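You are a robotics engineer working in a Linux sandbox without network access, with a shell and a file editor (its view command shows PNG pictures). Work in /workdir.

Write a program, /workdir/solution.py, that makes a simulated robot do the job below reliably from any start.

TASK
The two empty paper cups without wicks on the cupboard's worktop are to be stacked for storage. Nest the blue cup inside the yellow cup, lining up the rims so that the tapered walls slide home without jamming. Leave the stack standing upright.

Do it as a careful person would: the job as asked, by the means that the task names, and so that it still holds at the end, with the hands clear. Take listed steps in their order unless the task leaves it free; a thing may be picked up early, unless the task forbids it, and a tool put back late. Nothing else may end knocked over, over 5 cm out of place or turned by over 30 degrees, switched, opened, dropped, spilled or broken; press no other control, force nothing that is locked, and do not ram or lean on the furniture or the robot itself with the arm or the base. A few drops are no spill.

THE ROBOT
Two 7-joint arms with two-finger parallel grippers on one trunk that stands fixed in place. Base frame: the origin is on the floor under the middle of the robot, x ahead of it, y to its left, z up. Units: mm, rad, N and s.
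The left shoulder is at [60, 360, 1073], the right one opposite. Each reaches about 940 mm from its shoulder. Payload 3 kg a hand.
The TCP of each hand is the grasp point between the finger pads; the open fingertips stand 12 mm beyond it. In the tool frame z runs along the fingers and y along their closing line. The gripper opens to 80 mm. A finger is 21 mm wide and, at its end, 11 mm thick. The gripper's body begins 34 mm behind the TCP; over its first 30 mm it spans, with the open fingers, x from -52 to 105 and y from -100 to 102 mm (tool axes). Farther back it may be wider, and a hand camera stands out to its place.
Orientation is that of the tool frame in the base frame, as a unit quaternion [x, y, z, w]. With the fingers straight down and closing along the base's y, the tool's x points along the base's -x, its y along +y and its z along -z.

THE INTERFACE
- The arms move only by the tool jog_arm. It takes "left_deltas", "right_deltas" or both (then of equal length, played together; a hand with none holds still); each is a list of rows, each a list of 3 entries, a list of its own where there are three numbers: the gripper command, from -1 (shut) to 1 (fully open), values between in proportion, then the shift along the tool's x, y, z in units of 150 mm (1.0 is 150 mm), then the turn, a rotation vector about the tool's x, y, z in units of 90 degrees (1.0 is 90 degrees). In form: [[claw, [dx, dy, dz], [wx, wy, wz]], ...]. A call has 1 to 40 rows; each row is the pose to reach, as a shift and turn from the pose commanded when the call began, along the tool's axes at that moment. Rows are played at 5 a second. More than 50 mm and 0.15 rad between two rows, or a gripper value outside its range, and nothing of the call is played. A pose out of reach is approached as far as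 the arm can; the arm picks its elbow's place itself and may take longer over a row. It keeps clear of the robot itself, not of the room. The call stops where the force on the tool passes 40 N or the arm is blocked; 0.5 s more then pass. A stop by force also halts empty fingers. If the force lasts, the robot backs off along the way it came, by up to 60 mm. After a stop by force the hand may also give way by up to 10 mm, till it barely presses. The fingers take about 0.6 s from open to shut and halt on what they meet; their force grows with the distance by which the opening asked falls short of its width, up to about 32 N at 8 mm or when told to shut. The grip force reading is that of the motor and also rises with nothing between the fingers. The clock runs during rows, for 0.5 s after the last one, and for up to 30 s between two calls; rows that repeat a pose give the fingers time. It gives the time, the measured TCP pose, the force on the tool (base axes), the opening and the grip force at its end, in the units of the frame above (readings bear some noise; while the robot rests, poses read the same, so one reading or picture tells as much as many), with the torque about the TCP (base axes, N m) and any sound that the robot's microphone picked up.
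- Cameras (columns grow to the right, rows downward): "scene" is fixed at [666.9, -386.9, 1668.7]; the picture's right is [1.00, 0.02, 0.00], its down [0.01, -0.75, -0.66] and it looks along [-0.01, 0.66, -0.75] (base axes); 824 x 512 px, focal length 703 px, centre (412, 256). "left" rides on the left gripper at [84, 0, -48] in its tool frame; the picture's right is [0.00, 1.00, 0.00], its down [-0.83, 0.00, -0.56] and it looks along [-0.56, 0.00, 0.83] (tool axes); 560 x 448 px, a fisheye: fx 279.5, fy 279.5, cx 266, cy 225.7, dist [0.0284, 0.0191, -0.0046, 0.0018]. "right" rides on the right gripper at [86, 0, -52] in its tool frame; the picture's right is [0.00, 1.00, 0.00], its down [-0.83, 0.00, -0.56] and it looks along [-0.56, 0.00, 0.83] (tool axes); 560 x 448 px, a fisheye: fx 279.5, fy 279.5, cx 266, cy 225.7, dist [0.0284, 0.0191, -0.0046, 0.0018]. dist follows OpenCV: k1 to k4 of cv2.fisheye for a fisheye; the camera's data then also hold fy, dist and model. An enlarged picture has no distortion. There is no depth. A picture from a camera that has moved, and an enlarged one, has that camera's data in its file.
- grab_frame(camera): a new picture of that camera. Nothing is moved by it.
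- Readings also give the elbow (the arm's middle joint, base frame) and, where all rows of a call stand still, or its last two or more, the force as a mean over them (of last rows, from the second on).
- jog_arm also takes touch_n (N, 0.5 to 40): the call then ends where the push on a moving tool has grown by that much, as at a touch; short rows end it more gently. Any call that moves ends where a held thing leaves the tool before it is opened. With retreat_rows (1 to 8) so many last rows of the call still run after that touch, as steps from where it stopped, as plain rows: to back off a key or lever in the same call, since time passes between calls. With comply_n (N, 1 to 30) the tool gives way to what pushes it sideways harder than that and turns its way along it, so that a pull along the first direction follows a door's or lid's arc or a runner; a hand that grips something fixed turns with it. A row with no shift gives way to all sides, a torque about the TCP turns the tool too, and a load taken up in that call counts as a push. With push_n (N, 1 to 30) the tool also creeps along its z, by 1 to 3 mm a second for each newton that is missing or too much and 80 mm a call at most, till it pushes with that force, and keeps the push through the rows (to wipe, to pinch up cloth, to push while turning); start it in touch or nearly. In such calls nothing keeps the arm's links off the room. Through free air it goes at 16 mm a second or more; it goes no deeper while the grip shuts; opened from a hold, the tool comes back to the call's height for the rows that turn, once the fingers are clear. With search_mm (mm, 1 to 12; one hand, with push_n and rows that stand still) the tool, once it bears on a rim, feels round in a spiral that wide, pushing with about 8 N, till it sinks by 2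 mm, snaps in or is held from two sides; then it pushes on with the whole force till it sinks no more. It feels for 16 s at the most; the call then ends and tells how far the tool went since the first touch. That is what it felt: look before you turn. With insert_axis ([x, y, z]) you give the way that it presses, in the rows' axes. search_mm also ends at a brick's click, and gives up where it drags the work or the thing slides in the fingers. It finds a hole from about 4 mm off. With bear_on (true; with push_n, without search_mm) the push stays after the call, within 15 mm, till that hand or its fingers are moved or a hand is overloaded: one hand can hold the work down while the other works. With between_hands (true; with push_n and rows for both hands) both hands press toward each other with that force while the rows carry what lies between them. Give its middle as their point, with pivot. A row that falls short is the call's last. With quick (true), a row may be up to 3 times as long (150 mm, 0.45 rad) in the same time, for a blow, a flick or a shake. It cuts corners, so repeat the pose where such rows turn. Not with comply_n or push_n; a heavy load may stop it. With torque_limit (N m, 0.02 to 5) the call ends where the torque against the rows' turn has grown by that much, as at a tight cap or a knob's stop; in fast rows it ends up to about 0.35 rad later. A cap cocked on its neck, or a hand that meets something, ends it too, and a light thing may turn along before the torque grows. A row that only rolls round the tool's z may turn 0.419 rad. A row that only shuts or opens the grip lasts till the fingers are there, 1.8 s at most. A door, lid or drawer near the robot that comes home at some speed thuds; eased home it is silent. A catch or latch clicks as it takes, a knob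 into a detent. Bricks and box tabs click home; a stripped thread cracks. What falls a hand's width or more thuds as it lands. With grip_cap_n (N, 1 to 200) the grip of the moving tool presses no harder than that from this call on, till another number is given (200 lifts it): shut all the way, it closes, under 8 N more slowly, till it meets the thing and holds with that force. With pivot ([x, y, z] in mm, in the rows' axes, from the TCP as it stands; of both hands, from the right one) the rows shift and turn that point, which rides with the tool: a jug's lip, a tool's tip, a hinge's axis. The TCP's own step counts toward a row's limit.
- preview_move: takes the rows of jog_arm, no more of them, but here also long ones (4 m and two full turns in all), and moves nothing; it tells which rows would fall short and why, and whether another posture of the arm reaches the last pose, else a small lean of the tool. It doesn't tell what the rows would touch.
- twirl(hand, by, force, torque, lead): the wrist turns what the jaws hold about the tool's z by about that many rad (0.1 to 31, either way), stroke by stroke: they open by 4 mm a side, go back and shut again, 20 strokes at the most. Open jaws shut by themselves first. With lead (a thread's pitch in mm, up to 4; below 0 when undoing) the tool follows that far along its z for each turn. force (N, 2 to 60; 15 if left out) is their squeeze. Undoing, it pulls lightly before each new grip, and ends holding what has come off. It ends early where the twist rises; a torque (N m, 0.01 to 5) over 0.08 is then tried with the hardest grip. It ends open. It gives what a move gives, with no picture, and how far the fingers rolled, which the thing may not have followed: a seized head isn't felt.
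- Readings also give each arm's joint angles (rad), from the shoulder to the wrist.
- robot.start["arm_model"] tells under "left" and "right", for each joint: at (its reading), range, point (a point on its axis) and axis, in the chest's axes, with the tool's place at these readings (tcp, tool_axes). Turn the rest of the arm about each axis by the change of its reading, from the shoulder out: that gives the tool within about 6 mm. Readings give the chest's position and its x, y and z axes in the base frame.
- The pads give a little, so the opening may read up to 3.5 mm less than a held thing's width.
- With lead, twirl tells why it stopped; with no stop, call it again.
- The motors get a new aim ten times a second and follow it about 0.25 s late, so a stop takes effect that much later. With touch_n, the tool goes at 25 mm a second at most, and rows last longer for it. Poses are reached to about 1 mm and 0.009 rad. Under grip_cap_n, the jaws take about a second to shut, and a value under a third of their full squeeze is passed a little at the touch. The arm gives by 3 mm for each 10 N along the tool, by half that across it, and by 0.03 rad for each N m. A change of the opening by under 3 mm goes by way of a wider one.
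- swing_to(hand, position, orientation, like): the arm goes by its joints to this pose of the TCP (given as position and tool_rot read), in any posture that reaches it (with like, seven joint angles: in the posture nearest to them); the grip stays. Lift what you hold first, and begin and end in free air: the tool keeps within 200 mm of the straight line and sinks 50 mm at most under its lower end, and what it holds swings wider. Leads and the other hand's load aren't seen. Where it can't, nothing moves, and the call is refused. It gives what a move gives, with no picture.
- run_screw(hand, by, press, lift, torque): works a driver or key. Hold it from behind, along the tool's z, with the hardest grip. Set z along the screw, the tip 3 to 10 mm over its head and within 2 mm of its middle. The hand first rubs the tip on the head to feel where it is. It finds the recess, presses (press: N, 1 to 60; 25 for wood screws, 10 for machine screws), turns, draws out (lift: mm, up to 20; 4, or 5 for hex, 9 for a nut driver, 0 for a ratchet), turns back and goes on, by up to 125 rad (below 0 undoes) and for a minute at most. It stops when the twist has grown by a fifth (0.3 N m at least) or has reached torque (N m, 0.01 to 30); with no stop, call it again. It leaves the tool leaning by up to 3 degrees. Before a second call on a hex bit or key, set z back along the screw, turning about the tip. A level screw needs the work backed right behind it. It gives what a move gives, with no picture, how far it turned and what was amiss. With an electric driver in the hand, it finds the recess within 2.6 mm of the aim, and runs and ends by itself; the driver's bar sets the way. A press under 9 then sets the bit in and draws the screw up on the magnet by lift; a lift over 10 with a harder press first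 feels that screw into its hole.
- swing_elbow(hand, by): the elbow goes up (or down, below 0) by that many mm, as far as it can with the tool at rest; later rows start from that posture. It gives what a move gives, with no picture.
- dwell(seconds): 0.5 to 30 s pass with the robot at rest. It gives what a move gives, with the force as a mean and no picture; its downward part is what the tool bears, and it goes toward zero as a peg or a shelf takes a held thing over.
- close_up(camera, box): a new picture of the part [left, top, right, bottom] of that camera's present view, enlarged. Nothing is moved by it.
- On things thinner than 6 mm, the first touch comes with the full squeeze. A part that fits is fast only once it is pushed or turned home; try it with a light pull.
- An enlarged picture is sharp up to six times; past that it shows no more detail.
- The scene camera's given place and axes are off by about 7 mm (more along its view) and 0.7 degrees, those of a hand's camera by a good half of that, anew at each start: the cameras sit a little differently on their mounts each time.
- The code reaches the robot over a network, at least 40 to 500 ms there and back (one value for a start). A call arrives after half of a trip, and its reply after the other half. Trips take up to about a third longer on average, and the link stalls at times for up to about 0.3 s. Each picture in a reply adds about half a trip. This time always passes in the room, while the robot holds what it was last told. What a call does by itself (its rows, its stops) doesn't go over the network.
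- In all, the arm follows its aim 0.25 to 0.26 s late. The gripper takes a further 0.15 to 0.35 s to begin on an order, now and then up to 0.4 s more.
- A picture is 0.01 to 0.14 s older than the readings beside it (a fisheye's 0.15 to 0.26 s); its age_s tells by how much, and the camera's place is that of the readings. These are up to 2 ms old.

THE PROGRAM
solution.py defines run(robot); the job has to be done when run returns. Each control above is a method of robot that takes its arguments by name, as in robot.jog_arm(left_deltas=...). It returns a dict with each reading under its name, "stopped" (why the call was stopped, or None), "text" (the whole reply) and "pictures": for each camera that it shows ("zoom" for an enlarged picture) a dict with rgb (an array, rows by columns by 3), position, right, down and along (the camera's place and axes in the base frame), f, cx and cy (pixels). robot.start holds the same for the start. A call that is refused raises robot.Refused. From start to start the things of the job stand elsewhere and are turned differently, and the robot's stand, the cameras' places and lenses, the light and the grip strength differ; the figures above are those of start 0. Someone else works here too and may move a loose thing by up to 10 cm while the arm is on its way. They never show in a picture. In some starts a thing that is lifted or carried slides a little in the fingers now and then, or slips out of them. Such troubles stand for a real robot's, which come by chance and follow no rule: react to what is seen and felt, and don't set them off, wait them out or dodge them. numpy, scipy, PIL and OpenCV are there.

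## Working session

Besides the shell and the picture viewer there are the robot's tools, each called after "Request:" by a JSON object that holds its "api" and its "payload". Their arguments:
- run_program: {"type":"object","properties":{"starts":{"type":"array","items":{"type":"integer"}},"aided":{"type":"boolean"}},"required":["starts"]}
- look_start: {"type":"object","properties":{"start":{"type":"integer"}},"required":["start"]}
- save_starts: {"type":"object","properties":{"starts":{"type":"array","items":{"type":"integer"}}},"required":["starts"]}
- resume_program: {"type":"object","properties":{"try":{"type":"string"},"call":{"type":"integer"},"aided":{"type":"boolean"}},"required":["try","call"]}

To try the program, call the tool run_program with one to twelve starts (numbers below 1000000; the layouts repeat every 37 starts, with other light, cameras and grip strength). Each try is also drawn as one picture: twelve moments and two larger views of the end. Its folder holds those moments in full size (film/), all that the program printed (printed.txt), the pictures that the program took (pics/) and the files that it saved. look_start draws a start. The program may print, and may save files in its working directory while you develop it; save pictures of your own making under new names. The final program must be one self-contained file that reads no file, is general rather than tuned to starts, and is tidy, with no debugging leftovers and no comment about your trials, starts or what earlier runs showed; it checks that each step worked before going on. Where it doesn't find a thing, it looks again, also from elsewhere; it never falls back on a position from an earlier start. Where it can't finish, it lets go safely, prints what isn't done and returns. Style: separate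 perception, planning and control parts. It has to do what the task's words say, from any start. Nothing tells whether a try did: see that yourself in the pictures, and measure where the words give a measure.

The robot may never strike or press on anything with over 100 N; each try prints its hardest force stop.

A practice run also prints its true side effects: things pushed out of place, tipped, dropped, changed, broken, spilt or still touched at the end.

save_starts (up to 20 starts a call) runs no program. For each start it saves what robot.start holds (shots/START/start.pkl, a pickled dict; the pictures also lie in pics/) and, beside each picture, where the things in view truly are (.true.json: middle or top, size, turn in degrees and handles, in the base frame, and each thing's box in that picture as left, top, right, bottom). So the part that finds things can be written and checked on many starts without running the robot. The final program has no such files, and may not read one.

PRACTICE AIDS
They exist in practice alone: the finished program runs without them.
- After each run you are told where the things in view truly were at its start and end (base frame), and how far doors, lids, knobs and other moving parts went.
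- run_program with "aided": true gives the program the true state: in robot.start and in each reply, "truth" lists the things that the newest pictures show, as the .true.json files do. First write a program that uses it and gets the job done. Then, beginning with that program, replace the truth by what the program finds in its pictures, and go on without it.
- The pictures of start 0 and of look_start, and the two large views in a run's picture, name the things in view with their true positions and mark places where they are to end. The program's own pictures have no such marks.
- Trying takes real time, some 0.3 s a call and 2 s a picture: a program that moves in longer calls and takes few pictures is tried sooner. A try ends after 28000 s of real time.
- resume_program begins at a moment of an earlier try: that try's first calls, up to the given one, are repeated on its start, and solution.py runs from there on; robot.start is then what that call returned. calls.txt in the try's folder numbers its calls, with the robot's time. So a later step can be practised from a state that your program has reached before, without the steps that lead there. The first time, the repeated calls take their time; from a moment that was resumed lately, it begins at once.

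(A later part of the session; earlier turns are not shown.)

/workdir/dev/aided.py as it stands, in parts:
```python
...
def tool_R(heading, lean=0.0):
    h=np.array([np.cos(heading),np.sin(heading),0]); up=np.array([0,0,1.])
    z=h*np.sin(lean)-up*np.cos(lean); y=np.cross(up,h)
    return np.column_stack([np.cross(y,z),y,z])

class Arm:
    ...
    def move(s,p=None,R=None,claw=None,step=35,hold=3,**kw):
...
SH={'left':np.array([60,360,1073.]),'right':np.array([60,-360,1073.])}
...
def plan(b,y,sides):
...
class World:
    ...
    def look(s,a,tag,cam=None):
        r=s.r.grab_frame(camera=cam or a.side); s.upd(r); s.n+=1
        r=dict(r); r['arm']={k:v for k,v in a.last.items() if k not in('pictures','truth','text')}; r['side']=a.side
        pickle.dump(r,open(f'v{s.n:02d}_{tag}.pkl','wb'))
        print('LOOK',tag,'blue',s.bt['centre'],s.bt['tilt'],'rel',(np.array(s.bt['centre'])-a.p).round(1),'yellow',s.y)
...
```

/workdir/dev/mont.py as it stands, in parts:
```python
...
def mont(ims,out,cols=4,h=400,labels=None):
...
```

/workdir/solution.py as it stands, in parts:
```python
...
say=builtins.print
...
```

```bash
cd /workdir; cat dev/aided.py; cat dev/calib.py; cat dev/data.py dev/mont.py; cat solution.py
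```

```text
import numpy as np, pickle, cv2, builtins
def print(*a): builtins.print(*a,file=open('log.txt','a'))
from scipy.spatial.transform import Rotation as Rot

def tool_R(heading, lean=0.0):
    h=np.array([np.cos(heading),np.sin(heading),0]); up=np.array([0,0,1.])
    z=h*np.sin(lean)-up*np.cos(lean); y=np.cross(up,h)
    return np.column_stack([np.cross(y,z),y,z])

class Arm:
    def __init__(s,robot,side):
        s.r=robot; s.side=side; s.last=robot.start; s.claw=1.0
    @property
    def p(s): return np.array(s.last[s.side+'_position'],float)
    @property
    def R(s): return Rot.from_quat(s.last[s.side+'_tool_rot']).as_matrix()
    def move(s,p=None,R=None,claw=None,step=35,hold=3,**kw):
        p=s.p if p is None else np.array(p,float); R=s.R if R is None else R
        if claw is not None: s.claw=claw
        d=s.R.T@(p-s.p); w=Rot.from_matrix(s.R.T@R).as_rotvec()
        n=int(max(1,np.ceil(np.linalg.norm(d)/step),np.ceil(np.linalg.norm(w)/0.12)))
        rows=[[s.claw,(d*k/n/150).tolist(),(w*k/n/(np.pi/2)).tolist()] for k in list(range(1,n+1))+[n]*hold]
        s.last=s.r.jog_arm(**{s.side+'_deltas':rows},**kw)
        L=s.last
        print('t',L['time'],'goal',p.round(1),'at',s.p,'ang',round(float(np.linalg.norm(Rot.from_matrix(s.R.T@R).as_rotvec())),3),'F',L[s.side+'_force'],'w',L[s.side+'_gripper_width'],'gf',L[s.side+'_gripper_force'],'stop',L['stopped'],list(L['pictures']))
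        return L
def cups(rep):
    return [t for t in rep['truth'] if t['name']=='paper cup']
SH={'left':np.array([60,360,1073.]),'right':np.array([60,-360,1073.])}
def wrist(side,p,R):
    v=p-SH[side]; a=v@R[:,2]; return np.hypot(a-207,np.sqrt(max(v@v-a*a,0))-88)
def box(x,y,z,s=8):
    g=[np.linspace(a,b,int((b-a)/s)+2) for a,b in (x,y,z)]
    return np.stack(np.meshgrid(*g),-1).reshape(-1,3)
HAND=np.vstack([box((-11,11),(40,52),(-12,12)),box((-11,11),(-52,-40),(-12,12)),box((-11,11),(45,66),(-34,-14)),box((-11,11),(-66,-45),(-34,-14)),
  box((-26,26),(-102,102),(-50,-34)),box((68,112),(-20,20),(-80,-38)),box((-52,-20),(-22,22),(-50,-34))])
def clear(p,R,c):
    q=p+HAND@R.T-c
    return np.hypot(np.maximum(np.hypot(q[:,0],q[:,1])-36,0),np.maximum(q[:,2],0)).min()
def radial(side,p): return np.arctan2(p[1]-SH[side][1],p[0]-SH[side][0])
def plan(b,y,sides):
    best=None
    for side in sides:
        for lean in np.radians(np.arange(0,41,5)):
            w2=wrist(side,y+[0,0,100],tool_R(radial(side,y),lean))
            for dh in np.radians(np.arange(-80,81,10)):
                h=radial(side,b)+dh; R=tool_R(h,lean)
                w1=wrist(side,b+[0,0,100],R)
                c=clear(b-[0,0,6],R,y)
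                cost=np.degrees(lean)*0.5+abs(np.degrees(dh))*0.1+max(0,max(w1,w2)-670)*0.5+max(0,max(w1,w2)-700)*10+max(0,22-c)*2+max(0,8-c)*20
                if best is None or cost<best[0]: best=(cost,side,lean,h,w1,w2,c)
    return best
class World:
    def __init__(s,robot): s.r=robot; s.n=0; s.b=s.y=None; s.upd(robot.start)
    def upd(s,rep):
        sp=[t for t in rep['truth'] if t['name']=='spare cup']
        if sp: s.y=np.array(sp[0]['top'][:2]+[991.])
        for c in cups(rep):
            if np.linalg.norm(np.array(c['centre'])-(s.y-[0,0,41]))>6: s.bt=c; s.b=np.array(c['centre'][:2]+[c['foot_top_z'][1]],float)
    def look(s,a,tag,cam=None):
        r=s.r.grab_frame(camera=cam or a.side); s.upd(r); s.n+=1
        r=dict(r); r['arm']={k:v for k,v in a.last.items() if k not in('pictures','truth','text')}; r['side']=a.side
        pickle.dump(r,open(f'v{s.n:02d}_{tag}.pkl','wb'))
        print('LOOK',tag,'blue',s.bt['centre'],s.bt['tilt'],'rel',(np.array(s.bt['centre'])-a.p).round(1),'yellow',s.y)
def run(robot):
    say=builtins.print
    W=World(robot); pl=plan(W.b,W.y,SH); print('PLAN',pl); _,side,lean,h,*_=pl
    oth='left' if side=='right' else 'right'; sg=1 if oth=='left' else -1
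    o=Arm(robot,oth); o.move([400,sg*420,1280],step=45,hold=0)
    a=Arm(robot,side); a.last=o.last
    for k in range(6):
        b=W.b.copy(); _,side,lean,h,*_=plan(W.b,W.y,[side]); R=tool_R(h,lean)
        a.move(b-R[:,2]*75,R,step=40); W.look(a,'hover')
        if np.linalg.norm(W.b-b)>4: say('moved at hover',a.last['time'],W.b-b); continue
        a.move(b-R[:,2]*30,R); W.look(a,'near')
        if np.linalg.norm(W.b-b)>4: say('moved at near',a.last['time'],W.b-b); continue
        a.move(b-[0,0,6],R,step=8,touch_n=4); W.look(a,'around')
        if np.linalg.norm(W.b-b)>4: say('moved at around',a.last['time'],W.b-b); a.move(b-R[:,2]*40,R); continue
        break
    a.move(claw=63/40-1,hold=3); W.look(a,'grip')
    r=a.move(b+[0,0,100],R,step=25); W.look(a,'lift'); say('lift',r['stopped'],r[side+'_gripper_force'],W.bt['tilt'],W.b-a.p)
    for k in range(4):
        y=W.y.copy(); R=tool_R(radial(side,y),lean)
        r=a.move(y+[0,0,100],R,step=25); W.look(a,'over'); say('over',r['stopped'],r[side+'_gripper_force'],W.bt['tilt'],W.b-a.p)
        if np.linalg.norm(W.y-y)<4: break
        say('yellow moved',W.y-y)
    if W.b[2]<1050:
        W.look(a,'lost','scene'); robot.dwell(seconds=3); W.look(a,'lost'); W.look(a,'lost','scene'); say('LOST',W.bt); return
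    off=W.y-W.b; off[2]=0
    p=a.p+off
    a.move([p[0],p[1],991+50],R,step=10,touch_n=3); W.look(a,'in')
    a.move([p[0],p[1],991+15],R,step=4,touch_n=2,hold=0)
    a.move(claw=1,hold=3); W.look(a,'open')
    a.move(a.p-R[:,2]*70,R); W.look(a,'end'); say('end',W.b-W.y)
import sys,numpy; numpy.set_printoptions(suppress=True,linewidth=160); sys.path.insert(0,'dev')
from perc0 import *; from data import *; from mont import mont
D=np.array([27.,35,80,35,1.2,0.3,0.3,1.0])
obs=[]; runs=sorted(glob.glob('runs/006_start*'))
for ri,run in enumerate(runs):
    for f in sorted(glob.glob(run+'/v*.pkl')):
        r=pickle.load(open(f,'rb')); tag=f.split('_')[-1][:-4]
        if r['side'] not in r['pictures']: continue
        v=View(r['pictures'][r['side']]); T=true_cups(r['truth']); w=r['arm'][r['side']+'_gripper_width']; R=Rot.from_quat(r['arm'][r['side']+'_tool_rot']).as_matrix()
        for col,t in T.items():
            if t['tilt']>0 or tag in('seat','open','in'): continue
            held=col=='blue' and w<70 and r['arm'][r['side']+'_gripper_force']>1
            if tag=='end' and col=='blue': continue
            if col=='blue' and not held and tag=='near' and f!=sorted(glob.glob(run+'/v*near.pkl'))[-1]: continue
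            foot=np.array(t['centre'][:2]+[910. if t['foot_top_z'][0]<912 else t['centre'][2]-40.3])
            obs.append(dict(v=v,ri=ri,foot=foot,sq=(72-w)/2 if held else 0,jaw=R[:,1],F=cv2.GaussianBlur(feature(v.rgb,col),(0,0),0.7),M=mask(v.rgb,col),tag=tag,col=col))
def parts(o,x):
    D=x[:8]; m=x[11+6*o['ri']:17+6*o['ri']]; v=o['v']
    org=v.origin+m[:3]@v.axes; ax=Rot.from_rotvec(np.radians(m[3:])).as_matrix()@v.axes
    return [v.project(p,org,ax) for p in outline(org,o['foot'],UP,D,o['sq']*x[8],o['jaw'])]
x=np.r_[D,1,0,0,np.zeros(6*len(runs))]
for reach in (20,12,6,3):
    for o in obs:
        P,N=normals(parts(o,x)); E,g=edges(o['F'],o['M'],P,N,reach); o['E'],o['g'],o['N']=E,g,N
    def res(x):
        return np.concatenate([(((np.vstack(parts(o,x))-o['E'])*o['N']).sum(1)+x[9])[o['g']] for o in obs]+[(x[11:].reshape(-1,6)/[2,2,3,.3,.3,.3]).ravel(),[(x[4]-1.2)*10,x[10]]])
    rows=np.concatenate([np.full(o['g'].sum(),o['ri']) for o in obs]+[np.repeat(np.arange(len(runs)),6),[-1,-1]])
    S=np.zeros((len(rows),len(x)),bool); S[:,:11]=True
    for k in range(len(runs)): S[rows==k,11+6*k:17+6*k]=True
    from scipy.optimize._numdiff import approx_derivative
    s=least_squares(res,x,jac=lambda x:approx_derivative(res,x,method='2-point',sparsity=S).toarray(),loss='soft_l1',f_scale=0.5,max_nfev=15); x=s.x
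    print(reach,len(s.fun),np.median(abs(s.fun)).round(3),x[:11].round(2))
print(x[11:].reshape(-1,6).round(2))
pickle.dump((runs,x),open('dev/cal.pkl','wb'))
ims=[]
for o in obs:
    if o['tag'] in('grip','over','near') and o['ri'] in (1,8) and o['g'].sum()>40:
        im=cv2.resize(o['v'].rgb[...,::-1],None,fx=2,fy=2,interpolation=cv2.INTER_CUBIC); P=np.vstack(parts(o,x))
        for p,e,g in zip(P,o['E'],o['g']):
            cv2.circle(im,tuple(((p*2+.5)*16).astype(int)),20,(0,0,255) if g else (255,0,255),-1,cv2.LINE_AA,4)
        ims.append(im[:800,280:800])
mont(ims[:8],'pics/m.png',4,560)
import pickle,json,glob,numpy as np
def start(i):
    s=pickle.load(open(f'/workdir/shots/{i}/start.pkl','rb')); T=[]
    for c in('scene','left','right'): T+=json.load(open(f'/workdir/shots/{i}/pics/000_{c}.true.json'))['things']
    return s,true_cups(T)
def true_cups(T):
    y=[t['top'] for t in T if t['name']=='spare cup']
    out={}
    for t in T:
        if t['name']=='paper cup':
            isy=bool(y) and np.linalg.norm(np.array(t['centre'])-np.array(y[0])-[0,0,35])<8
            out['yellow' if isy else 'blue']=t
    if y and 'yellow' not in out: out['yellow']={'centre':[y[0][0],y[0][1],y[0][2]+35],'tilt':0,'foot_top_z':[y[0][2]-5,y[0][2]+76]}
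    return out
def starts(): return sorted(int(p.split('/')[-1]) for p in glob.glob('/workdir/shots/*'))
import sys,cv2,numpy as np
def mont(ims,out,cols=4,h=400,labels=None):
    t=[]
    for k,im in enumerate(ims):
        im=cv2.resize(im,(int(im.shape[1]*h/im.shape[0]),h),interpolation=cv2.INTER_AREA if im.shape[0]>h else cv2.INTER_CUBIC)
        if labels: cv2.putText(im,labels[k],(3,14),cv2.FONT_HERSHEY_SIMPLEX,0.5,(255,0,255),1,cv2.LINE_AA)
        t.append(im)
    rows=[np.hstack(t[i:i+cols]) for i in range(0,len(t),cols)]
    W=max(r.shape[1] for r in rows)
    cv2.imwrite(out,np.vstack([np.pad(r,((0,0),(0,W-r.shape[1]),(0,0))) for r in rows]))
if __name__=='__main__':
    cols,h=int(sys.argv[1]),int(sys.argv[2]); f=sys.argv[3:]
    mont([cv2.imread(x) for x in f],'/workdir/pics/m.png',cols,h,[x.split('/')[-1][:-4] for x in f])
import numpy as np, pickle, cv2
from scipy.spatial.transform import Rotation as Rot

def tool_R(heading, lean=0.0):
    h=np.array([np.cos(heading),np.sin(heading),0]); up=np.array([0,0,1.])
    z=h*np.sin(lean)-up*np.cos(lean); y=np.cross(up,h)
    return np.column_stack([np.cross(y,z),y,z])

class Arm:
    def __init__(s,robot,side):
        s.r=robot; s.side=side; s.last=robot.start; s.claw=1.0
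    @property
    def p(s): return np.array(s.last[s.side+'_position'],float)
    @property
    def R(s): return Rot.from_quat(s.last[s.side+'_tool_rot']).as_matrix()
    def move(s,p=None,R=None,claw=None,step=35,hold=0,**kw):
        p=s.p if p is None else np.array(p,float); R=s.R if R is None else R
        if claw is not None: s.claw=claw
        d=s.R.T@(p-s.p); w=Rot.from_matrix(s.R.T@R).as_rotvec()
        n=int(max(1,np.ceil(np.linalg.norm(d)/step),np.ceil(np.linalg.norm(w)/0.12)))
        rows=[[s.claw,(d*k/n/150).tolist(),(w*k/n/(np.pi/2)).tolist()] for k in list(range(1,n+1))+[n]*hold]
        s.last=s.r.jog_arm(**{s.side+'_deltas':rows},**kw)
        L=s.last
        print('t',L['time'],'goal',p.round(1),'at',s.p,'ang',round(float(np.linalg.norm(Rot.from_matrix(s.R.T@R).as_rotvec())),3),'F',L[s.side+'_force'],'w',L[s.side+'_gripper_width'],'gf',L[s.side+'_gripper_force'],'stop',L['stopped'],list(L['pictures']))
        return L
def cups(rep):
    return [t for t in rep['truth'] if t['name']=='paper cup']
import builtins
def print(*a): pass
say=builtins.print
def samp(robot,n=6):
    rs=[robot.dwell(seconds=0.5) for k in range(n)]
    return ' '.join(f"{r['left_gripper_width']}/{r['left_gripper_force']}" for r in rs)+'  yaw '+str([c['yaw'] for c in cups(rs[-1])][0])
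import time
def pads(rgb):
    m=(rgb.max(2)<62).astype(np.uint8); m[:270]=0; m[385:]=0; m[:,:100]=0; m[:,440:]=0
    m=cv2.morphologyEx(m,cv2.MORPH_OPEN,np.ones((9,9),np.uint8))
    xs=np.nonzero(m.any(0))[0]; return xs.max()-xs.min()
def run(robot):
    a=Arm(robot,'left'); a.last=robot.dwell(seconds=0.5); p=a.p; R=a.R
    def rep(tag,r): say(tag,r['time'],r['left_gripper_width'],r['left_gripper_force'],(r['stopped'] or '')[:160])
    ref=pads(robot.grab_frame(camera='left')['pictures']['left']['rgb'])
    def burst(n):
        out=[]
        for k in range(n):
            r=robot.grab_frame(camera='left'); out.append(f"{r['taken']}:{80+(pads(r['pictures']['left']['rgb'])-ref)/2.75:.0f}")
        say(' '.join(out))
    rep('63',a.move(claw=63/40-1)); burst(20); say(samp(robot,3)); a.move(claw=1,hold=3)
    for w in (68,67,66,65,66,67):
        rep(w,a.move(claw=w/40-1)); say(samp(robot,5)); a.move(claw=1,hold=3)
    for cap in (1,1.5,2):
        rep(f'cap {cap}',a.move(claw=56/40-1,grip_cap_n=cap)); say(samp(robot,6)); a.move(claw=1,hold=3)
```

```bash
cd /workdir; cat runs/011_start7/printed.txt | head -40; cat runs/010_start7/printed.txt | head -40; cat runs/007_start0/printed.txt | head -60
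```

```text
63 14.3 63.3 0.7 stopped in row 1 (left hand): the held thing left the tool; the commanded pose is now the measured one
:72 :56 :55 :72 :79 :68 :72 :52 :70 :55 :55 :72 :55 :55 :55 :72 :66 :72 :55 :55
63.2/1.2 63.2/1.3 63.2/1.2  yaw -135.0
68 28.7 68.4 1.7 
67.8/0.1 68.1/0.7 68.1/0.9 68.1/1.0 68.1/1.1  yaw -135.0
67 38.6 70.6 0.0 stopped in row 1 (left hand): the held thing left the tool; the commanded pose is now the measured one
69.7/0.0 61.5/12.3 65.7/0.1 66.9/1.7 66.8/1.0  yaw -135.0
66 48.0 68.8 0.0 stopped in row 1 (left hand): the held thing left the tool; the commanded pose is now the measured one
65.3/1.5 66.1/1.5 66.1/1.4 66.1/1.9 66.1/1.8  yaw -135.0
65 57.3 64.3 3.6 
66.5/4.7 78.6/0.1 65.2/1.7 65.4/2.1 65.4/1.9  yaw -135.0
66 67.0 68.7 0.1 stopped in row 1 (left hand): the held thing left the tool; the commanded pose is now the measured one
71.9/0.1 68.7/0.0 62.5/17.3 65.9/1.5 65.9/1.8  yaw -135.0
67 76.7 67.5 0.1 stopped in row 1 (left hand): the held thing left the tool; the commanded pose is now the measured one
67.4/21.6 65.4/1.4 67.2/2.4 67.3/1.8 67.3/2.1  yaw -135.0
cap 1 86.9 68.6 1.8 
68.6/1.8 68.6/1.4 68.6/2.3 68.6/1.8 68.6/2.2 68.6/1.3  yaw -135.0
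cap 1.5 98.3 68.7 1.9 
68.7/1.3 68.7/2.2 68.7/1.4 68.7/1.5 68.7/1.5 68.7/1.9  yaw -135.0
cap 2 109.5 68.6 1.8 
68.6/1.8 68.6/1.6 68.6/1.9 68.6/2.1 68.6/1.8 68.6/1.8  yaw -135.0
ramp 66.2 0.2 stopped in row 7 | 62.5/2.4 57.6/9.9 63.8/0.9 64.5/3.0 63.8/1.3  yaw -135.0
fine ramp 65.5 2.1 stopped in row 1 | 63.1/0.0 60.6/20.0 63.4/0.0 63.3/3.8 64.2/3.4  yaw -135.0
ramp 66.7 0.0 stopped in row 7 | 62.9/0.4 63.9/8.0 63.8/7.0 66.9/2.0 64.2/1.1  yaw -135.0
fine ramp 76.9 0.1 stopped in row 1 | 62.8/0.0 60.0/18.7 62.2/2.8 63.2/1.1 63.4/1.8  yaw -135.0
dz 6 61.2 1.9 stopped in row 2 | 62.9/0.0 65.5/6.6 64.1/1.9 63.4/8.3 65.9/1.2  yaw -135.0
dz 3 60.1 3.5 stopped in row 3 | 65.9/0.3 63.3/0.6 67.3/12.4 63.3/2.1 63.3/1.7  yaw -135.0
dz -4 61.0 2.9 stopped in row 3 | 60.3/15.3 63.1/1.5 63.1/1.2 63.1/1.8 63.1/1.4  yaw -135.0
dz -8 63.4 0.3 stopped in row 3 | 76.3/0.0 61.2/3.6 59.0/16.4 63.0/3.9 62.9/6.6  yaw -135.0
dz -13 60.7 2.4 stopped in row 3 | 77.3/0.1 60.7/2.6 59.6/18.0 62.9/1.6 62.9/1.9  yaw -135.0
lean 0 61.1 2.3 stopped in row 2 | 65.3/2.7 63.7/1.9 63.6/1.2 63.6/1.6 63.6/1.4  yaw -135.0
lean 30 61.6 2.2 stopped in row 3 | 76.4/0.1 62.9/1.8 63.0/1.3 63.0/1.7 63.0/1.6  yaw -135.0
{'stopped': None, 'text': 'left hand would fall short: row 2, 3, 4 (row 2: the arm is stretched; short by 298.0 mm and 0.0 rad; another posture of the arm reaches the last pose)', 'left hand would fall short': 'row 2, 3, 4 (row 2: the arm is stretched; short by 298.0 mm and 0.0 rad; another posture of the arm reaches the last pose)', 'pictures': {}}
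{'stopped': None, 'text': 'every row is in reach', 'every row is in reach': '', 'pictures': {}}
t 11.6 goal [607.5  55.7 988.1] at [607.3  55.9 987.9] ang 0.0 F [0.3, -0.6, 0.9] w 63.0 gf 2.2 stop None []
[2.6, 2.6, 2.4, 2.2]
t 18.1 goal [607.3  55.9 987.9] at [607.3  55.9 987.9] ang 0.0 F [-0.3, 0.0, -0.5] w 79.8 gf 0.0 stop None []
([608.0, 56.0, 950.0], [72.0, 72.0, 81.0], []) chest axes: [[1.0, 0.0, 0.0], [0.0, 1.0, 0.0], [0.0, 0.0, 1.0]]
t 20.3 goal [607.3  55.9 987.9] at [607.3  55.8 988.6] ang 0.0 F [0.3, -0.8, 1.2] w 59.4 gf 5.1 stop None []
[5.1, 4.8, 4.4, 4.6]
t 26.8 goal [607.3  55.8 988.6] at [607.1  56.  988.2] ang 0.0 F [-1.7, 0.5, -0.3] w 79.9 gf 0.0 stop None []
([607.0, 56.0, 950.0], [72.0, 72.0, 81.0], []) chest axes: [[1.0, 0.0, 0.0], [0.0, 1.0, 0.0], [0.0, 0.0, 1.0]]
t 29.5 goal [607.1  56.  988.2] at [607.1  56.  988.5] ang 0.0 F [0.1, -0.1, 0.0] w 52.3 gf 7.1 stop None []
[7.3, 7.3, 7.1, 6.8]
t 36.0 goal [607.1  56.  988.5] at [607.2  56.  988.5] ang 0.0 F [0.5, 0.1, 0.5] w 80.0 gf 0.0 stop None []
([607.0, 56.0, 950.0], [72.0, 72.0, 81.0], []) chest axes: [[1.0, 0.0, 0.0], [0.0, 1.0, 0.0], [0.0, 0.0, 1.0]]
t 38.7 goal [607.2  56.  988.5] at [607.2  55.9 988.8] ang 0.002 F [-1.2, 0.4, 3.2] w 42.1 gf 10.2 stop None []
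[10.1, 10.2, 10.3, 9.9]
t 45.3 goal [607.2  55.9 988.8] at [607.   55.9 988.4] ang 0.0 F [-0.4, -0.6, -1.1] w 80.2 gf 0.0 stop None []
([608.0, 56.0, 950.0], [72.0, 72.0, 81.0], []) chest axes: [[1.0, 0.0, 0.0], [0.0, 1.0, 0.0], [0.0, 0.0, 1.0]]
t 48.9 goal [607.   55.9 988.4] at [607.   55.8 989. ] ang 0.002 F [0.3, 0.0, 2.4] w 29.0 gf 15.7 stop None []
[14.6, 14.9, 14.8, 15.1]
t 55.8 goal [607.   55.8 989. ] at [606.9  55.9 988.5] ang 0.0 F [-0.6, 0.4, -0.5] w 80.0 gf 0.2 stop None []
([608.0, 56.0, 950.0], [72.0, 72.0, 81.0], []) chest axes: [[1.0, 0.0, 0.0], [0.0, 1.0, 0.0], [0.0, 0.0, 1.0]]
```

View /workdir/start0/pics/000_scene.png

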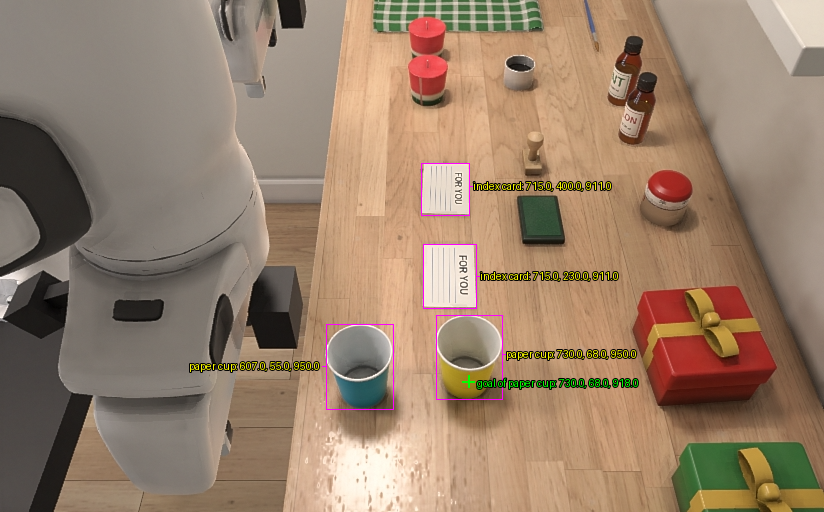

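```bash
cd /workdir; python3 - <<'E'
s=open('dev/aided.py').read()
s=s.replace("a.move(claw=63/40-1,hold=3); W.look(a,'grip')","""r=a.move(claw=60/40-1,hold=3,grip_cap_n=2); say('grip',r['stopped'],r[side+'_gripper_width'],r[side+'_gripper_force'],[(q[side+'_gripper_width'],q[side+'_gripper_force']) for q in [robot.dwell(seconds=0.5) for k in range(3)]]); W.look(a,'grip')""")
s=s.replace("say('lift',r['stopped'],r[side+'_gripper_force'],W.bt['tilt'],W.b-a.p)","say('lift',r['stopped'],r[side+'_gripper_width'],r[side+'_gripper_force'],W.bt['tilt'],(W.b-a.p).round())")
s=s.replace("say('over',r['stopped'],r[side+'_gripper_force'],W.bt['tilt'],W.b-a.p)","say('over',r['stopped'],r[side+'_gripper_width'],r[side+'_gripper_force'],W.bt['tilt'],(W.b-a.p).round())")
open('dev/aided2.py','w').write(s); open('solution.py','w').write(s)
E
```

```text
(no output)
```

Request:
{"api": "run_program", "payload": {"starts": [7,37,38,40,42,44,47,50], "aided": true}}

```text
start 7: the program ran to its end; ended at 35 s after 23 calls; force stops 0; side effects: none; picture: runs/012_start7/film.png
truly, at the start (base frame, mm): paper cup middle [801.0, 216.0, 950.0], turned -134.0 degrees; spare cup top [777.0, 34.0, 915.0], turned 56.0 degrees; index card middle [660.0, 312.0, 911.0], turned -91.0 degrees; index card middle [660.0, 482.0, 911.0], turned -93.0 degrees; paper cup middle [777.0, 34.0, 950.0], turned 56.0 degrees; ink pad middle [850.0, 330.0, 917.0], turned -90.0 degrees; rubber stamp middle [850.0, 450.0, 942.0], turned -90.0 degrees; seedless watermelon candle middle [690.0, 630.0, 947.0], turned 180.0 degrees
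truly, at the end (base frame, mm): paper cup middle [776.0, 33.0, 979.0], turned -148.0 degrees; spare cup top [776.0, 33.0, 915.0], turned 54.0 degrees; paper cup middle [776.0, 33.0, 950.0], turned 54.0 degrees; box lid middle [950.0, -28.0, 982.0], turned -89.0 degrees; gift box middle [950.0, -28.0, 946.0], turned -89.0 degrees; box lid middle [950.0, 172.0, 982.0], turned -86.0 degrees; gift box middle [950.0, 172.0, 946.0], turned -86.0 degrees; index card middle [660.0, 312.0, 911.0], turned -91.0 degrees; ink pad middle [850.0, 330.0, 917.0], turned -90.0 degrees; dial middle [1030.0, 350.0, 958.0], turned to 0.0 degrees (shut 0.0, open 355.0); kitchen timer middle [1030.0, 350.0, 927.0], turned -90.0 degrees; rubber stamp middle [850.0, 450.0, 942.0], turned -90.0 degrees
truly, parts that move: dial turns from 0 (shut) to 355 (open) degrees: 0 at the start, 0 to 0 on the way, 0 at the end
grip None 63.5 3.4 [(61.9, 8.7), (60.6, 6.0), (63.2, 0.9)]
lift None 62.8 2.1 0 [-0.  0.  3.]
over None 62.8 2.2 0 [-0.  0.  4.]
end [ 0.  0. 28.]

start 37: the program ran to its end; ended at 37 s after 23 calls; force stops 0; side effects: none; picture: runs/012_start37/film.png
truly, at the start (base frame, mm): paper cup middle [607.0, 55.0, 950.0], turned -103.0 degrees; spare cup top [730.0, 68.0, 915.0], turned 90.0 degrees; index card middle [715.0, 400.0, 911.0], turned -93.0 degrees; index card middle [715.0, 230.0, 911.0], turned -91.0 degrees; paper cup middle [730.0, 68.0, 950.0], turned 90.0 degrees; ink pad middle [850.0, 330.0, 917.0], turned -90.0 degrees; rubber stamp middle [850.0, 450.0, 942.0], turned -90.0 degrees; seedless watermelon candle middle [690.0, 630.0, 947.0], turned 180.0 degrees
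truly, at the end (base frame, mm): paper cup middle [731.0, 68.0, 983.0], turned -102.0 degrees; spare cup top [731.0, 68.0, 915.0], turned 91.0 degrees; paper cup middle [731.0, 68.0, 950.0], turned 91.0 degrees; index card middle [715.0, 230.0, 911.0], turned -91.0 degrees; box lid middle [1005.0, 90.0, 982.0], turned -86.0 degrees; gift box middle [1005.0, 90.0, 946.0], turned -86.0 degrees; ink pad middle [850.0, 330.0, 917.0], turned -90.0 degrees; box lid middle [1005.0, -110.0, 982.0], turned -89.0 degrees; gift box middle [1005.0, -110.0, 946.0], turned -89.0 degrees; index card middle [715.0, 400.0, 911.0], turned -93.0 degrees; rubber stamp middle [850.0, 450.0, 942.0], turned -90.0 degrees; dial middle [1030.0, 350.0, 958.0], turned to 0.0 degrees (shut 0.0, open 355.0); kitchen timer middle [1030.0, 350.0, 927.0], turned -90.0 degrees
truly, parts that move: dial turns from 0 (shut) to 355 (open) degrees: 0 at the start, 0 to 0 on the way, 0 at the end
grip None 64.1 4.4 [(62.4, 3.1), (61.9, 2.7), (62.1, 3.0)]
lift None 62.1 3.0 1 [ 1. -0.  8.]
over None 62.0 2.2 0 [0. 0. 6.]
end [ 0.  0. 32.]

start 38: the program ran to its end; ended at 33 s after 23 calls; force stops 0; side effects: none; picture: runs/012_start38/film.png
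truly, at the start (base frame, mm): paper cup middle [747.0, 161.0, 950.0], turned 99.0 degrees; spare cup top [631.0, -202.0, 915.0], turned -50.0 degrees; index card middle [661.0, 180.0, 911.0], turned -91.0 degrees; index card middle [661.0, 350.0, 911.0], turned -92.0 degrees; paper cup middle [631.0, -202.0, 950.0], turned -50.0 degrees; ink pad middle [900.0, 280.0, 917.0], turned -90.0 degrees; box lid middle [951.0, 40.0, 982.0], turned -86.0 degrees
truly, at the end (base frame, mm): paper cup middle [632.0, -202.0, 983.0], turned 76.0 degrees; spare cup top [632.0, -202.0, 915.0], turned -51.0 degrees; paper cup middle [632.0, -202.0, 950.0], turned -51.0 degrees; box lid middle [951.0, -160.0, 982.0], turned -89.0 degrees; gift box middle [951.0, -160.0, 946.0], turned -89.0 degrees; index card middle [661.0, 180.0, 911.0], turned -91.0 degrees; box lid middle [951.0, 40.0, 982.0], turned -86.0 degrees; gift box middle [951.0, 40.0, 946.0], turned -86.0 degrees
truly, parts that move: dial turns from 0 (shut) to 355 (open) degrees: 0 at the start, 0 to 0 on the way, 0 at the end
grip None 64.3 3.3 [(64.1, 2.5), (64.1, 2.5), (64.1, 1.8)]
lift None 64.0 1.6 1 [ 0. -1.  6.]
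over None 64.0 2.4 1 [ 0. -2.  6.]
end [ 0.  0. 32.]

start 40: the program ran to its end; ended at 32 s after 23 calls; force stops 0; side effects: none; picture: runs/012_start40/film.png
truly, at the start (base frame, mm): paper cup middle [740.0, -5.0, 950.0], turned 5.0 degrees; spare cup top [668.0, -149.0, 915.0], turned 50.0 degrees; index card middle [591.0, 180.0, 911.0], turned -91.0 degrees; index card middle [591.0, 350.0, 911.0], turned -93.0 degrees; paper cup middle [668.0, -149.0, 950.0], turned 50.0 degrees; ink pad middle [850.0, 280.0, 917.0], turned -90.0 degrees
truly, at the end (base frame, mm): paper cup middle [668.0, -148.0, 983.0], turned -3.0 degrees; spare cup top [668.0, -148.0, 915.0], turned 50.0 degrees; paper cup middle [668.0, -148.0, 950.0], turned 50.0 degrees; box lid middle [881.0, -160.0, 982.0], turned -89.0 degrees; gift box middle [881.0, -160.0, 946.0], turned -89.0 degrees; box lid middle [881.0, 40.0, 982.0], turned -86.0 degrees; gift box middle [881.0, 40.0, 946.0], turned -86.0 degrees; index card middle [591.0, 180.0, 911.0], turned -91.0 degrees; index card middle [591.0, 350.0, 911.0], turned -93.0 degrees
truly, parts that move: dial turns from 0 (shut) to 355 (open) degrees: 0 at the start, 0 to 0 on the way, 0 at the end
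grip None 67.8 7.5 [(66.7, 0.9), (65.6, 7.2), (64.6, 1.5)]
lift None 64.7 1.8 0 [-0. -0.  5.]
over None 64.7 1.5 0 [ 0. -0.  5.]
end [ 0.  0. 33.]

start 42: the program ran to its end; ended at 25 s after 20 calls; force stops 0; side effects: none; picture: runs/012_start42/film.png
truly, at the start (base frame, mm): paper cup middle [738.0, 124.0, 950.0], turned -36.0 degrees; spare cup top [629.0, -74.0, 915.0], turned 23.0 degrees; paper cup middle [629.0, -74.0, 950.0], turned 23.0 degrees; index card middle [710.0, 339.0, 911.0], turned -91.0 degrees
truly, at the end (base frame, mm): paper cup middle [740.0, 123.0, 950.0], turned -36.0 degrees; spare cup top [629.0, -74.0, 915.0], turned 23.0 degrees; paper cup middle [629.0, -74.0, 950.0], turned 23.0 degrees; box lid middle [1000.0, -1.0, 982.0], turned -89.0 degrees; gift box middle [1000.0, -1.0, 946.0], turned -89.0 degrees
truly, parts that move: dial turns from 0 (shut) to 355 (open) degrees: 0 at the start, 0 to 0 on the way, 0 at the end
grip None 66.8 4.5 [(65.8, 8.1), (65.6, 8.7), (63.1, 2.7)]
lift stopped in row 5 (left hand): the held thing left the tool; the commanded pose is now the measured one 60.4 0.0 0 [  2.   0. -58.]
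over None 60.4 0.0 0 [111. 197. -98.]
LOST {'name': 'paper cup', 'centre': [740.0, 123.0, 950.0], 'size': [72.0, 72.0, 81.0], 'yaw': -36.0, 'tilt': 0, 'foot_top_z': [910.0, 991.0]}

start 44: the program ran to its end; ended at 39 s after 27 calls; force stops 0; side effects: none; picture: runs/012_start44/film.png
truly, at the start (base frame, mm): paper cup middle [801.0, 216.0, 950.0], turned -134.0 degrees; spare cup top [777.0, 34.0, 915.0], turned 56.0 degrees; index card middle [660.0, 312.0, 911.0], turned -91.0 degrees; index card middle [660.0, 482.0, 911.0], turned -92.0 degrees
truly, at the end (base frame, mm): paper cup middle [777.0, 35.0, 978.0], turned -148.0 degrees; spare cup top [777.0, 35.0, 915.0], turned 55.0 degrees; paper cup middle [777.0, 35.0, 950.0], turned 55.0 degrees; box lid middle [950.0, -28.0, 982.0], turned -89.0 degrees; gift box middle [950.0, -28.0, 946.0], turned -89.0 degrees; box lid middle [950.0, 172.0, 982.0], turned -86.0 degrees; gift box middle [950.0, 172.0, 946.0], turned -86.0 degrees; index card middle [660.0, 312.0, 911.0], turned -91.0 degrees; ink pad middle [850.0, 330.0, 917.0], turned -90.0 degrees; dial middle [1030.0, 350.0, 958.0], turned to 0.0 degrees (shut 0.0, open 355.0); kitchen timer middle [1030.0, 350.0, 927.0], turned -90.0 degrees; rubber stamp middle [850.0, 450.0, 942.0], turned -90.0 degrees
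truly, parts that move: dial turns from 0 (shut) to 355 (open) degrees: 0 at the start, 0 to 0 on the way, 0 at the end
moved at near 7.8 [-94. -10.   0.]
grip None 65.7 6.2 [(65.2, 1.5), (65.2, 1.0), (65.2, 1.2)]
lift None 65.2 1.5 1 [1. 0. 6.]
over None 65.2 1.2 0 [ 1. -0.  6.]
end [ 0.  0. 28.]

start 47: the program ran to its end; ended at 38 s after 23 calls; force stops 0; side effects: spare cup broken; picture: runs/012_start47/film.png
truly, at the start (base frame, mm): paper cup middle [555.0, -400.0, 950.0], turned 76.0 degrees; spare cup top [433.0, -359.0, 915.0], turned 63.0 degrees; paper cup middle [433.0, -359.0, 950.0], turned 63.0 degrees
truly, at the end (base frame, mm): paper cup middle [435.0, -362.0, 978.0], turned 80.0 degrees; spare cup top [435.0, -362.0, 915.0], turned 57.0 degrees; paper cup middle [435.0, -362.0, 950.0], turned 57.0 degrees; index card middle [692.0, -296.0, 911.0], turned -136.0 degrees; box lid middle [798.0, -600.0, 982.0], turned -131.0 degrees; box lid middle [656.0, -741.0, 982.0], turned -134.0 degrees
grip None 67.0 0.5 [(65.7, 1.4), (61.8, 13.2), (60.3, 2.0)]
lift stopped in row 1 (right hand): the held thing left the tool; the commanded pose is now the measured one 60.3 2.4 0 [-1.  0.  7.]
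over None 59.9 1.6 0 [-0.  0.  7.]
end [ 0.  0. 28.]

start 50: the program ran to its end; ended at 34 s after 23 calls; force stops 0; side effects: none; picture: runs/012_start50/film.png
truly, at the start (base frame, mm): paper cup middle [571.0, 113.0, 950.0], turned 103.0 degrees; spare cup top [665.0, -81.0, 915.0], turned -110.0 degrees; index card middle [660.0, 314.0, 911.0], turned -93.0 degrees; index card middle [660.0, 144.0, 911.0], turned -91.0 degrees; paper cup middle [665.0, -81.0, 950.0], turned -110.0 degrees; ink pad middle [850.0, 330.0, 917.0], turned -90.0 degrees; rubber stamp middle [850.0, 450.0, 942.0], turned -90.0 degrees; seedless watermelon candle middle [690.0, 630.0, 947.0], turned 180.0 degrees
truly, at the end (base frame, mm): paper cup middle [666.0, -81.0, 982.0], turned 85.0 degrees; spare cup top [666.0, -81.0, 915.0], turned -112.0 degrees; paper cup middle [666.0, -81.0, 950.0], turned -112.0 degrees; index card middle [660.0, 144.0, 911.0], turned -91.0 degrees; box lid middle [950.0, 4.0, 982.0], turned -86.0 degrees; box lid middle [950.0, -196.0, 982.0], turned -89.0 degrees; gift box middle [950.0, 4.0, 946.0], turned -86.0 degrees; gift box middle [950.0, -196.0, 946.0], turned -89.0 degrees; index card middle [660.0, 314.0, 911.0], turned -93.0 degrees
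grip None 67.2 0.7 [(66.4, 0.7), (61.9, 0.3), (60.8, 3.5)]
lift None 60.7 3.0 0 [-1. -0.  6.]
over None 60.7 3.9 0 [-1. -1.  6.]
end [ 0.  0. 31.]
```

```bash
cd /workdir; ls runs/011_start7 runs/012_start47; cat runs/012_start47/log.txt | cut -c1-200; cat runs/012_start47/calls.txt | cut -c1-200 | head -30; grep -rl broken runs/*/*.txt
```

```text
runs/011_start7:
calls.txt
film
film.png
pics
printed.txt
solution.py

runs/012_start47:
calls.txt
film
film.png
log.txt
pics
printed.txt
solution.py
v01_hover.pkl
v02_near.pkl
v03_around.pkl
v04_grip.pkl
v05_lift.pkl
v06_over.pkl
v07_in.pkl
v08_open.pkl
v09_end.pkl
PLAN (np.float64(0.0), 'right', np.float64(0.0), np.float64(-0.08063287594517382), np.float64(466.4654525228308), np.float64(363.11260522803525), np.float64(32.0))
t 2.8 goal [ 400.  420. 1280.] at [ 400.3  422.  1279.6] ang 0.004 F [-0.4, -0.7, -0.2] w 79.8 gf 0.0 stop None []
t 5.8 goal [ 555. -400. 1066.] at [ 555.9 -399.5 1064.8] ang 0.003 F [-0.4, -0.1, 0.4] w 79.9 gf 0.1 stop None []
LOOK hover blue [555.0, -400.0, 950.0] 0 rel [  -0.9   -0.5 -114.8] yellow [ 433. -359.  991.]
t 8.3 goal [ 555. -400. 1021.] at [ 553.4 -399.4 1022.9] ang 0.003 F [0.4, -0.1, -0.1] w 79.9 gf 0.0 stop None []
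LOOK near blue [555.0, -400.0, 950.0] 0 rel [  1.6  -0.6 -72.9] yellow [ 433. -359.  991.]
t 11.8 goal [ 555. -400.  985.] at [ 555.2 -401.3  984.9] ang 0.008 F [0.1, 0.2, 0.5] w 79.9 gf 0.1 stop None []
LOOK around blue [555.0, -400.0, 950.0] 0 rel [ -0.2   1.3 -34.9] yellow [ 433. -359.  991.]
t 16.3 goal [ 555.2 -401.3  984.9] at [ 555.2 -401.1  985. ] ang 0.009 F [-0.2, -0.3, 0.6] w 67.0 gf 0.5 stop None []
LOOK grip blue [555.0, -401.0, 950.0] 0 rel [ -0.2   0.1 -35. ] yellow [ 433. -359.  991.]
t 22.0 goal [ 555. -400. 1091.] at [ 554.8 -401.3  985.1] ang 0.008 F [-0.4, 0.2, -0.1] w 60.3 gf 2.4 stop stopped in row 1 (right hand): the held thing left the tool; the commanded pose is now the me
LOOK lift blue [554.0, -401.0, 951.0] 0 rel [ -0.8   0.3 -34.1] yellow [ 433. -359.  991.]
t 25.4 goal [ 433. -359. 1091.] at [ 432.3 -357.1 1089.6] ang 0.005 F [-0.5, -0.2, -0.3] w 59.9 gf 1.6 stop None []
LOOK over blue [432.0, -357.0, 1056.0] 0 rel [ -0.3   0.1 -33.6] yellow [ 435. -361.  991.]
t 29.4 goal [ 435.3 -361.1 1041. ] at [ 435.5 -361.8 1042.1] ang 0.007 F [0.8, -1.1, 0.0] w 59.9 gf 1.4 stop None []
LOOK in blue [435.0, -362.0, 1009.0] 0 rel [ -0.5  -0.2 -33.1] yellow [ 435. -361.  991.]
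t 33.0 goal [ 435.3 -361.1 1006. ] at [ 435.9 -362.7 1011.8] ang 0.004 F [-0.7, -0.5, 0.5] w 60.2 gf 1.9 stop stopped in row 10 (right hand): the force on the tool changed by as much as was asked; the
t 34.9 goal [ 435.9 -362.7 1011.8] at [ 436.  -362.7 1011.8] ang 0.0 F [-0.3, 0.4, 0.4] w 79.9 gf 0.0 stop None []
LOOK open blue [435.0, -362.0, 978.0] 0 rel [ -1.    0.7 -33.8] yellow [ 435. -362.  991.]
t 37.5 goal [ 436.  -362.7 1081.8] at [ 436.6 -363.  1082. ] ang 0.006 F [-0.6, 0.4, -0.1] w 79.9 gf 0.0 stop None []
LOOK end blue [435.0, -362.0, 978.0] 0 rel [  -1.6    1.  -104. ] yellow [ 435. -362.  991.]
1 2.8 s jog_arm
2 5.8 s jog_arm
3 6.2 s grab_frame
4 8.3 s jog_arm
5 8.7 s grab_frame
6 11.8 s jog_arm
7 12.2 s grab_frame
8 16.3 s jog_arm
9 17.7 s dwell
10 19.0 s dwell
11 20.4 s dwell
12 20.8 s grab_frame
13 22.0 s jog_arm
14 22.4 s grab_frame
15 25.4 s jog_arm
16 25.9 s grab_frame
17 29.4 s jog_arm
18 29.9 s grab_frame
19 33.0 s jog_arm
20 34.9 s jog_arm
21 35.3 s grab_frame
22 37.5 s jog_arm
23 37.9 s grab_frame
```

```bash
cd /workdir; python3 - <<'E'
import pickle,cv2,sys,glob
sys.path.insert(0,'dev')
from mont import mont
ims=[];L=[]
for f in sorted(glob.glob('runs/012_start47/v*.pkl')):
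    r=pickle.load(open(f,'rb')); ims.append(r['pictures'][r['side']]['rgb'][...,::-1].copy()); L.append(f.split('/')[-1])
mont(ims[1:],'pics/m.png',4,360,L[1:])
E
```

```text
(no output)
```

View /workdir/pics/m.png

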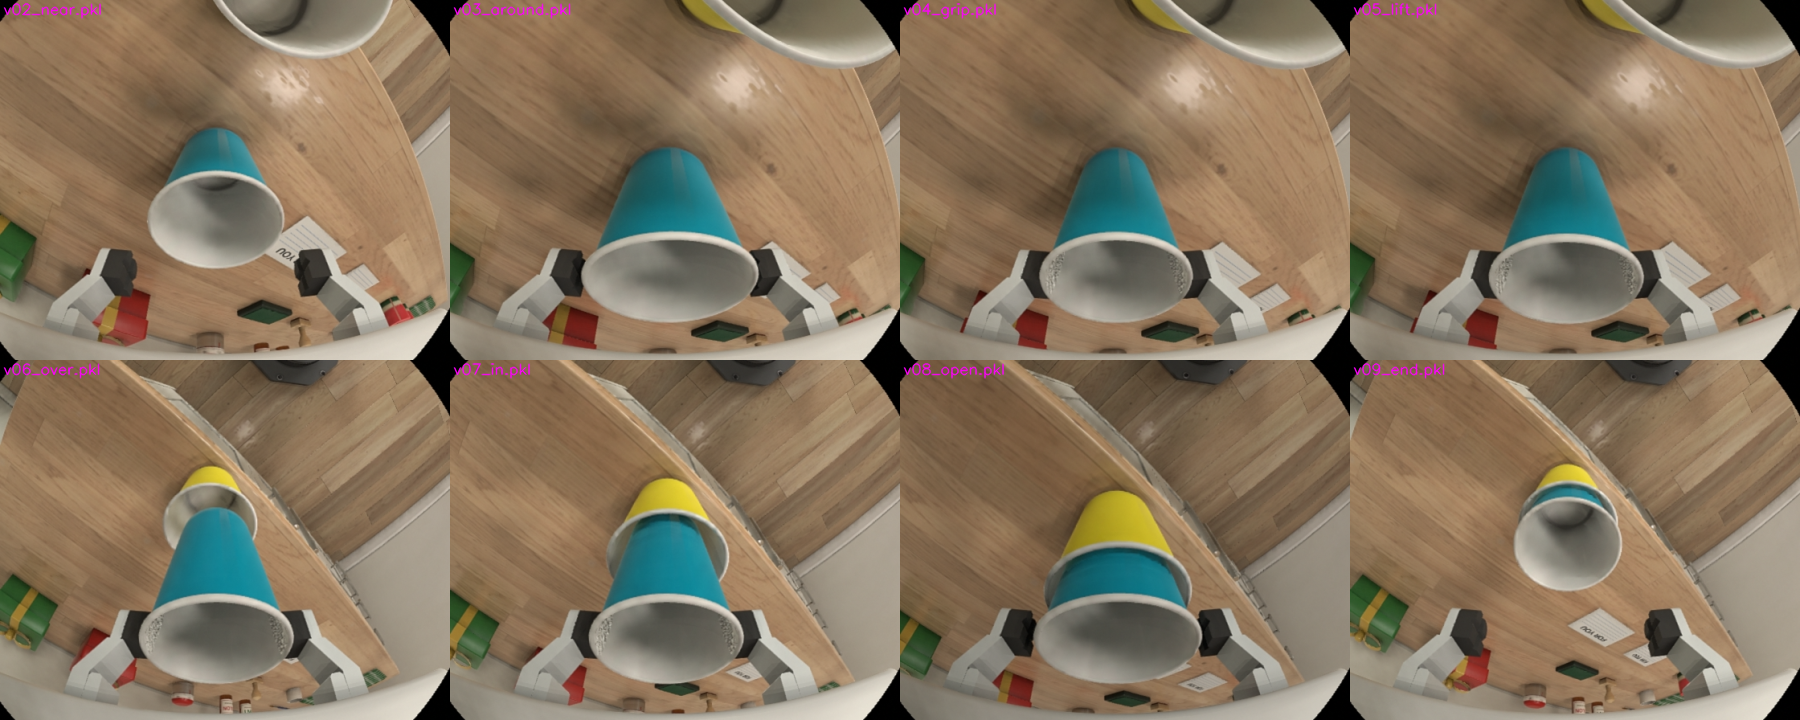

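```bash
cd /workdir; python3 - <<'E'
s=open('dev/aided.py').read()
s=s[:s.index('def run(robot)')]
s+='''
def samp(robot,side,n=4):
    rs=[robot.dwell(seconds=0.5) for k in range(n)]
    return ' '.join(f"{r[side+'_gripper_width']}/{r[side+'_gripper_force']}" for r in rs)
def run(robot):
    say=builtins.print
    W=World(robot); pl=plan(W.b,W.y,SH); _,side,lean,h,*_=pl
    oth='left' if side=='right' else 'right'; sg=1 if oth=='left' else -1
    o=Arm(robot,oth); o.move([400,sg*420,1280],step=45,hold=0)
    a=Arm(robot,side); a.last=o.last
    for lean,wd in ((lean,0),(np.radians(30),0)):
        for k in range(6):
            b=W.b.copy(); R=tool_R(h,lean); s=-np.sign((W.y-b)@R[:,1]); out=s*R[:,1]
            R=Rot.from_rotvec(np.cross([0,0,1],out)*np.radians(5.6)).as_matrix()@R
            g=b+out*33-[0,0,6]
            a.move(g-R[:,2]*75,R,claw=0,step=40); W.look(a,'hover')
            if np.linalg.norm(W.b-b)>4: continue
            a.move(g-R[:,2]*30,R); a.move(g,R,step=8,touch_n=4); W.look(a,'around')
            if np.linalg.norm(W.b-b)>4: a.move(b-R[:,2]*40,R); continue
            break
        r=a.move(claw=wd/40-1,hold=3,grip_cap_n=8); say('grip',np.degrees(lean),r['stopped'],samp(robot,side)); W.look(a,'grip')
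        r=a.move(g+[0,0,100],R,step=25); W.look(a,'lift'); say('lift',r['stopped'],samp(robot,side,2),W.bt['tilt'],(W.b-a.p).round())
        a.move(g+[0,0,10],R,step=25); a.move(g-[0,0,5],R,step=4,touch_n=3); a.move(claw=0); a.move(a.p-R[:,2]*60); W.look(a,'end')
'''
open('solution.py','w').write(s)
E
```

```text
(no output)
```

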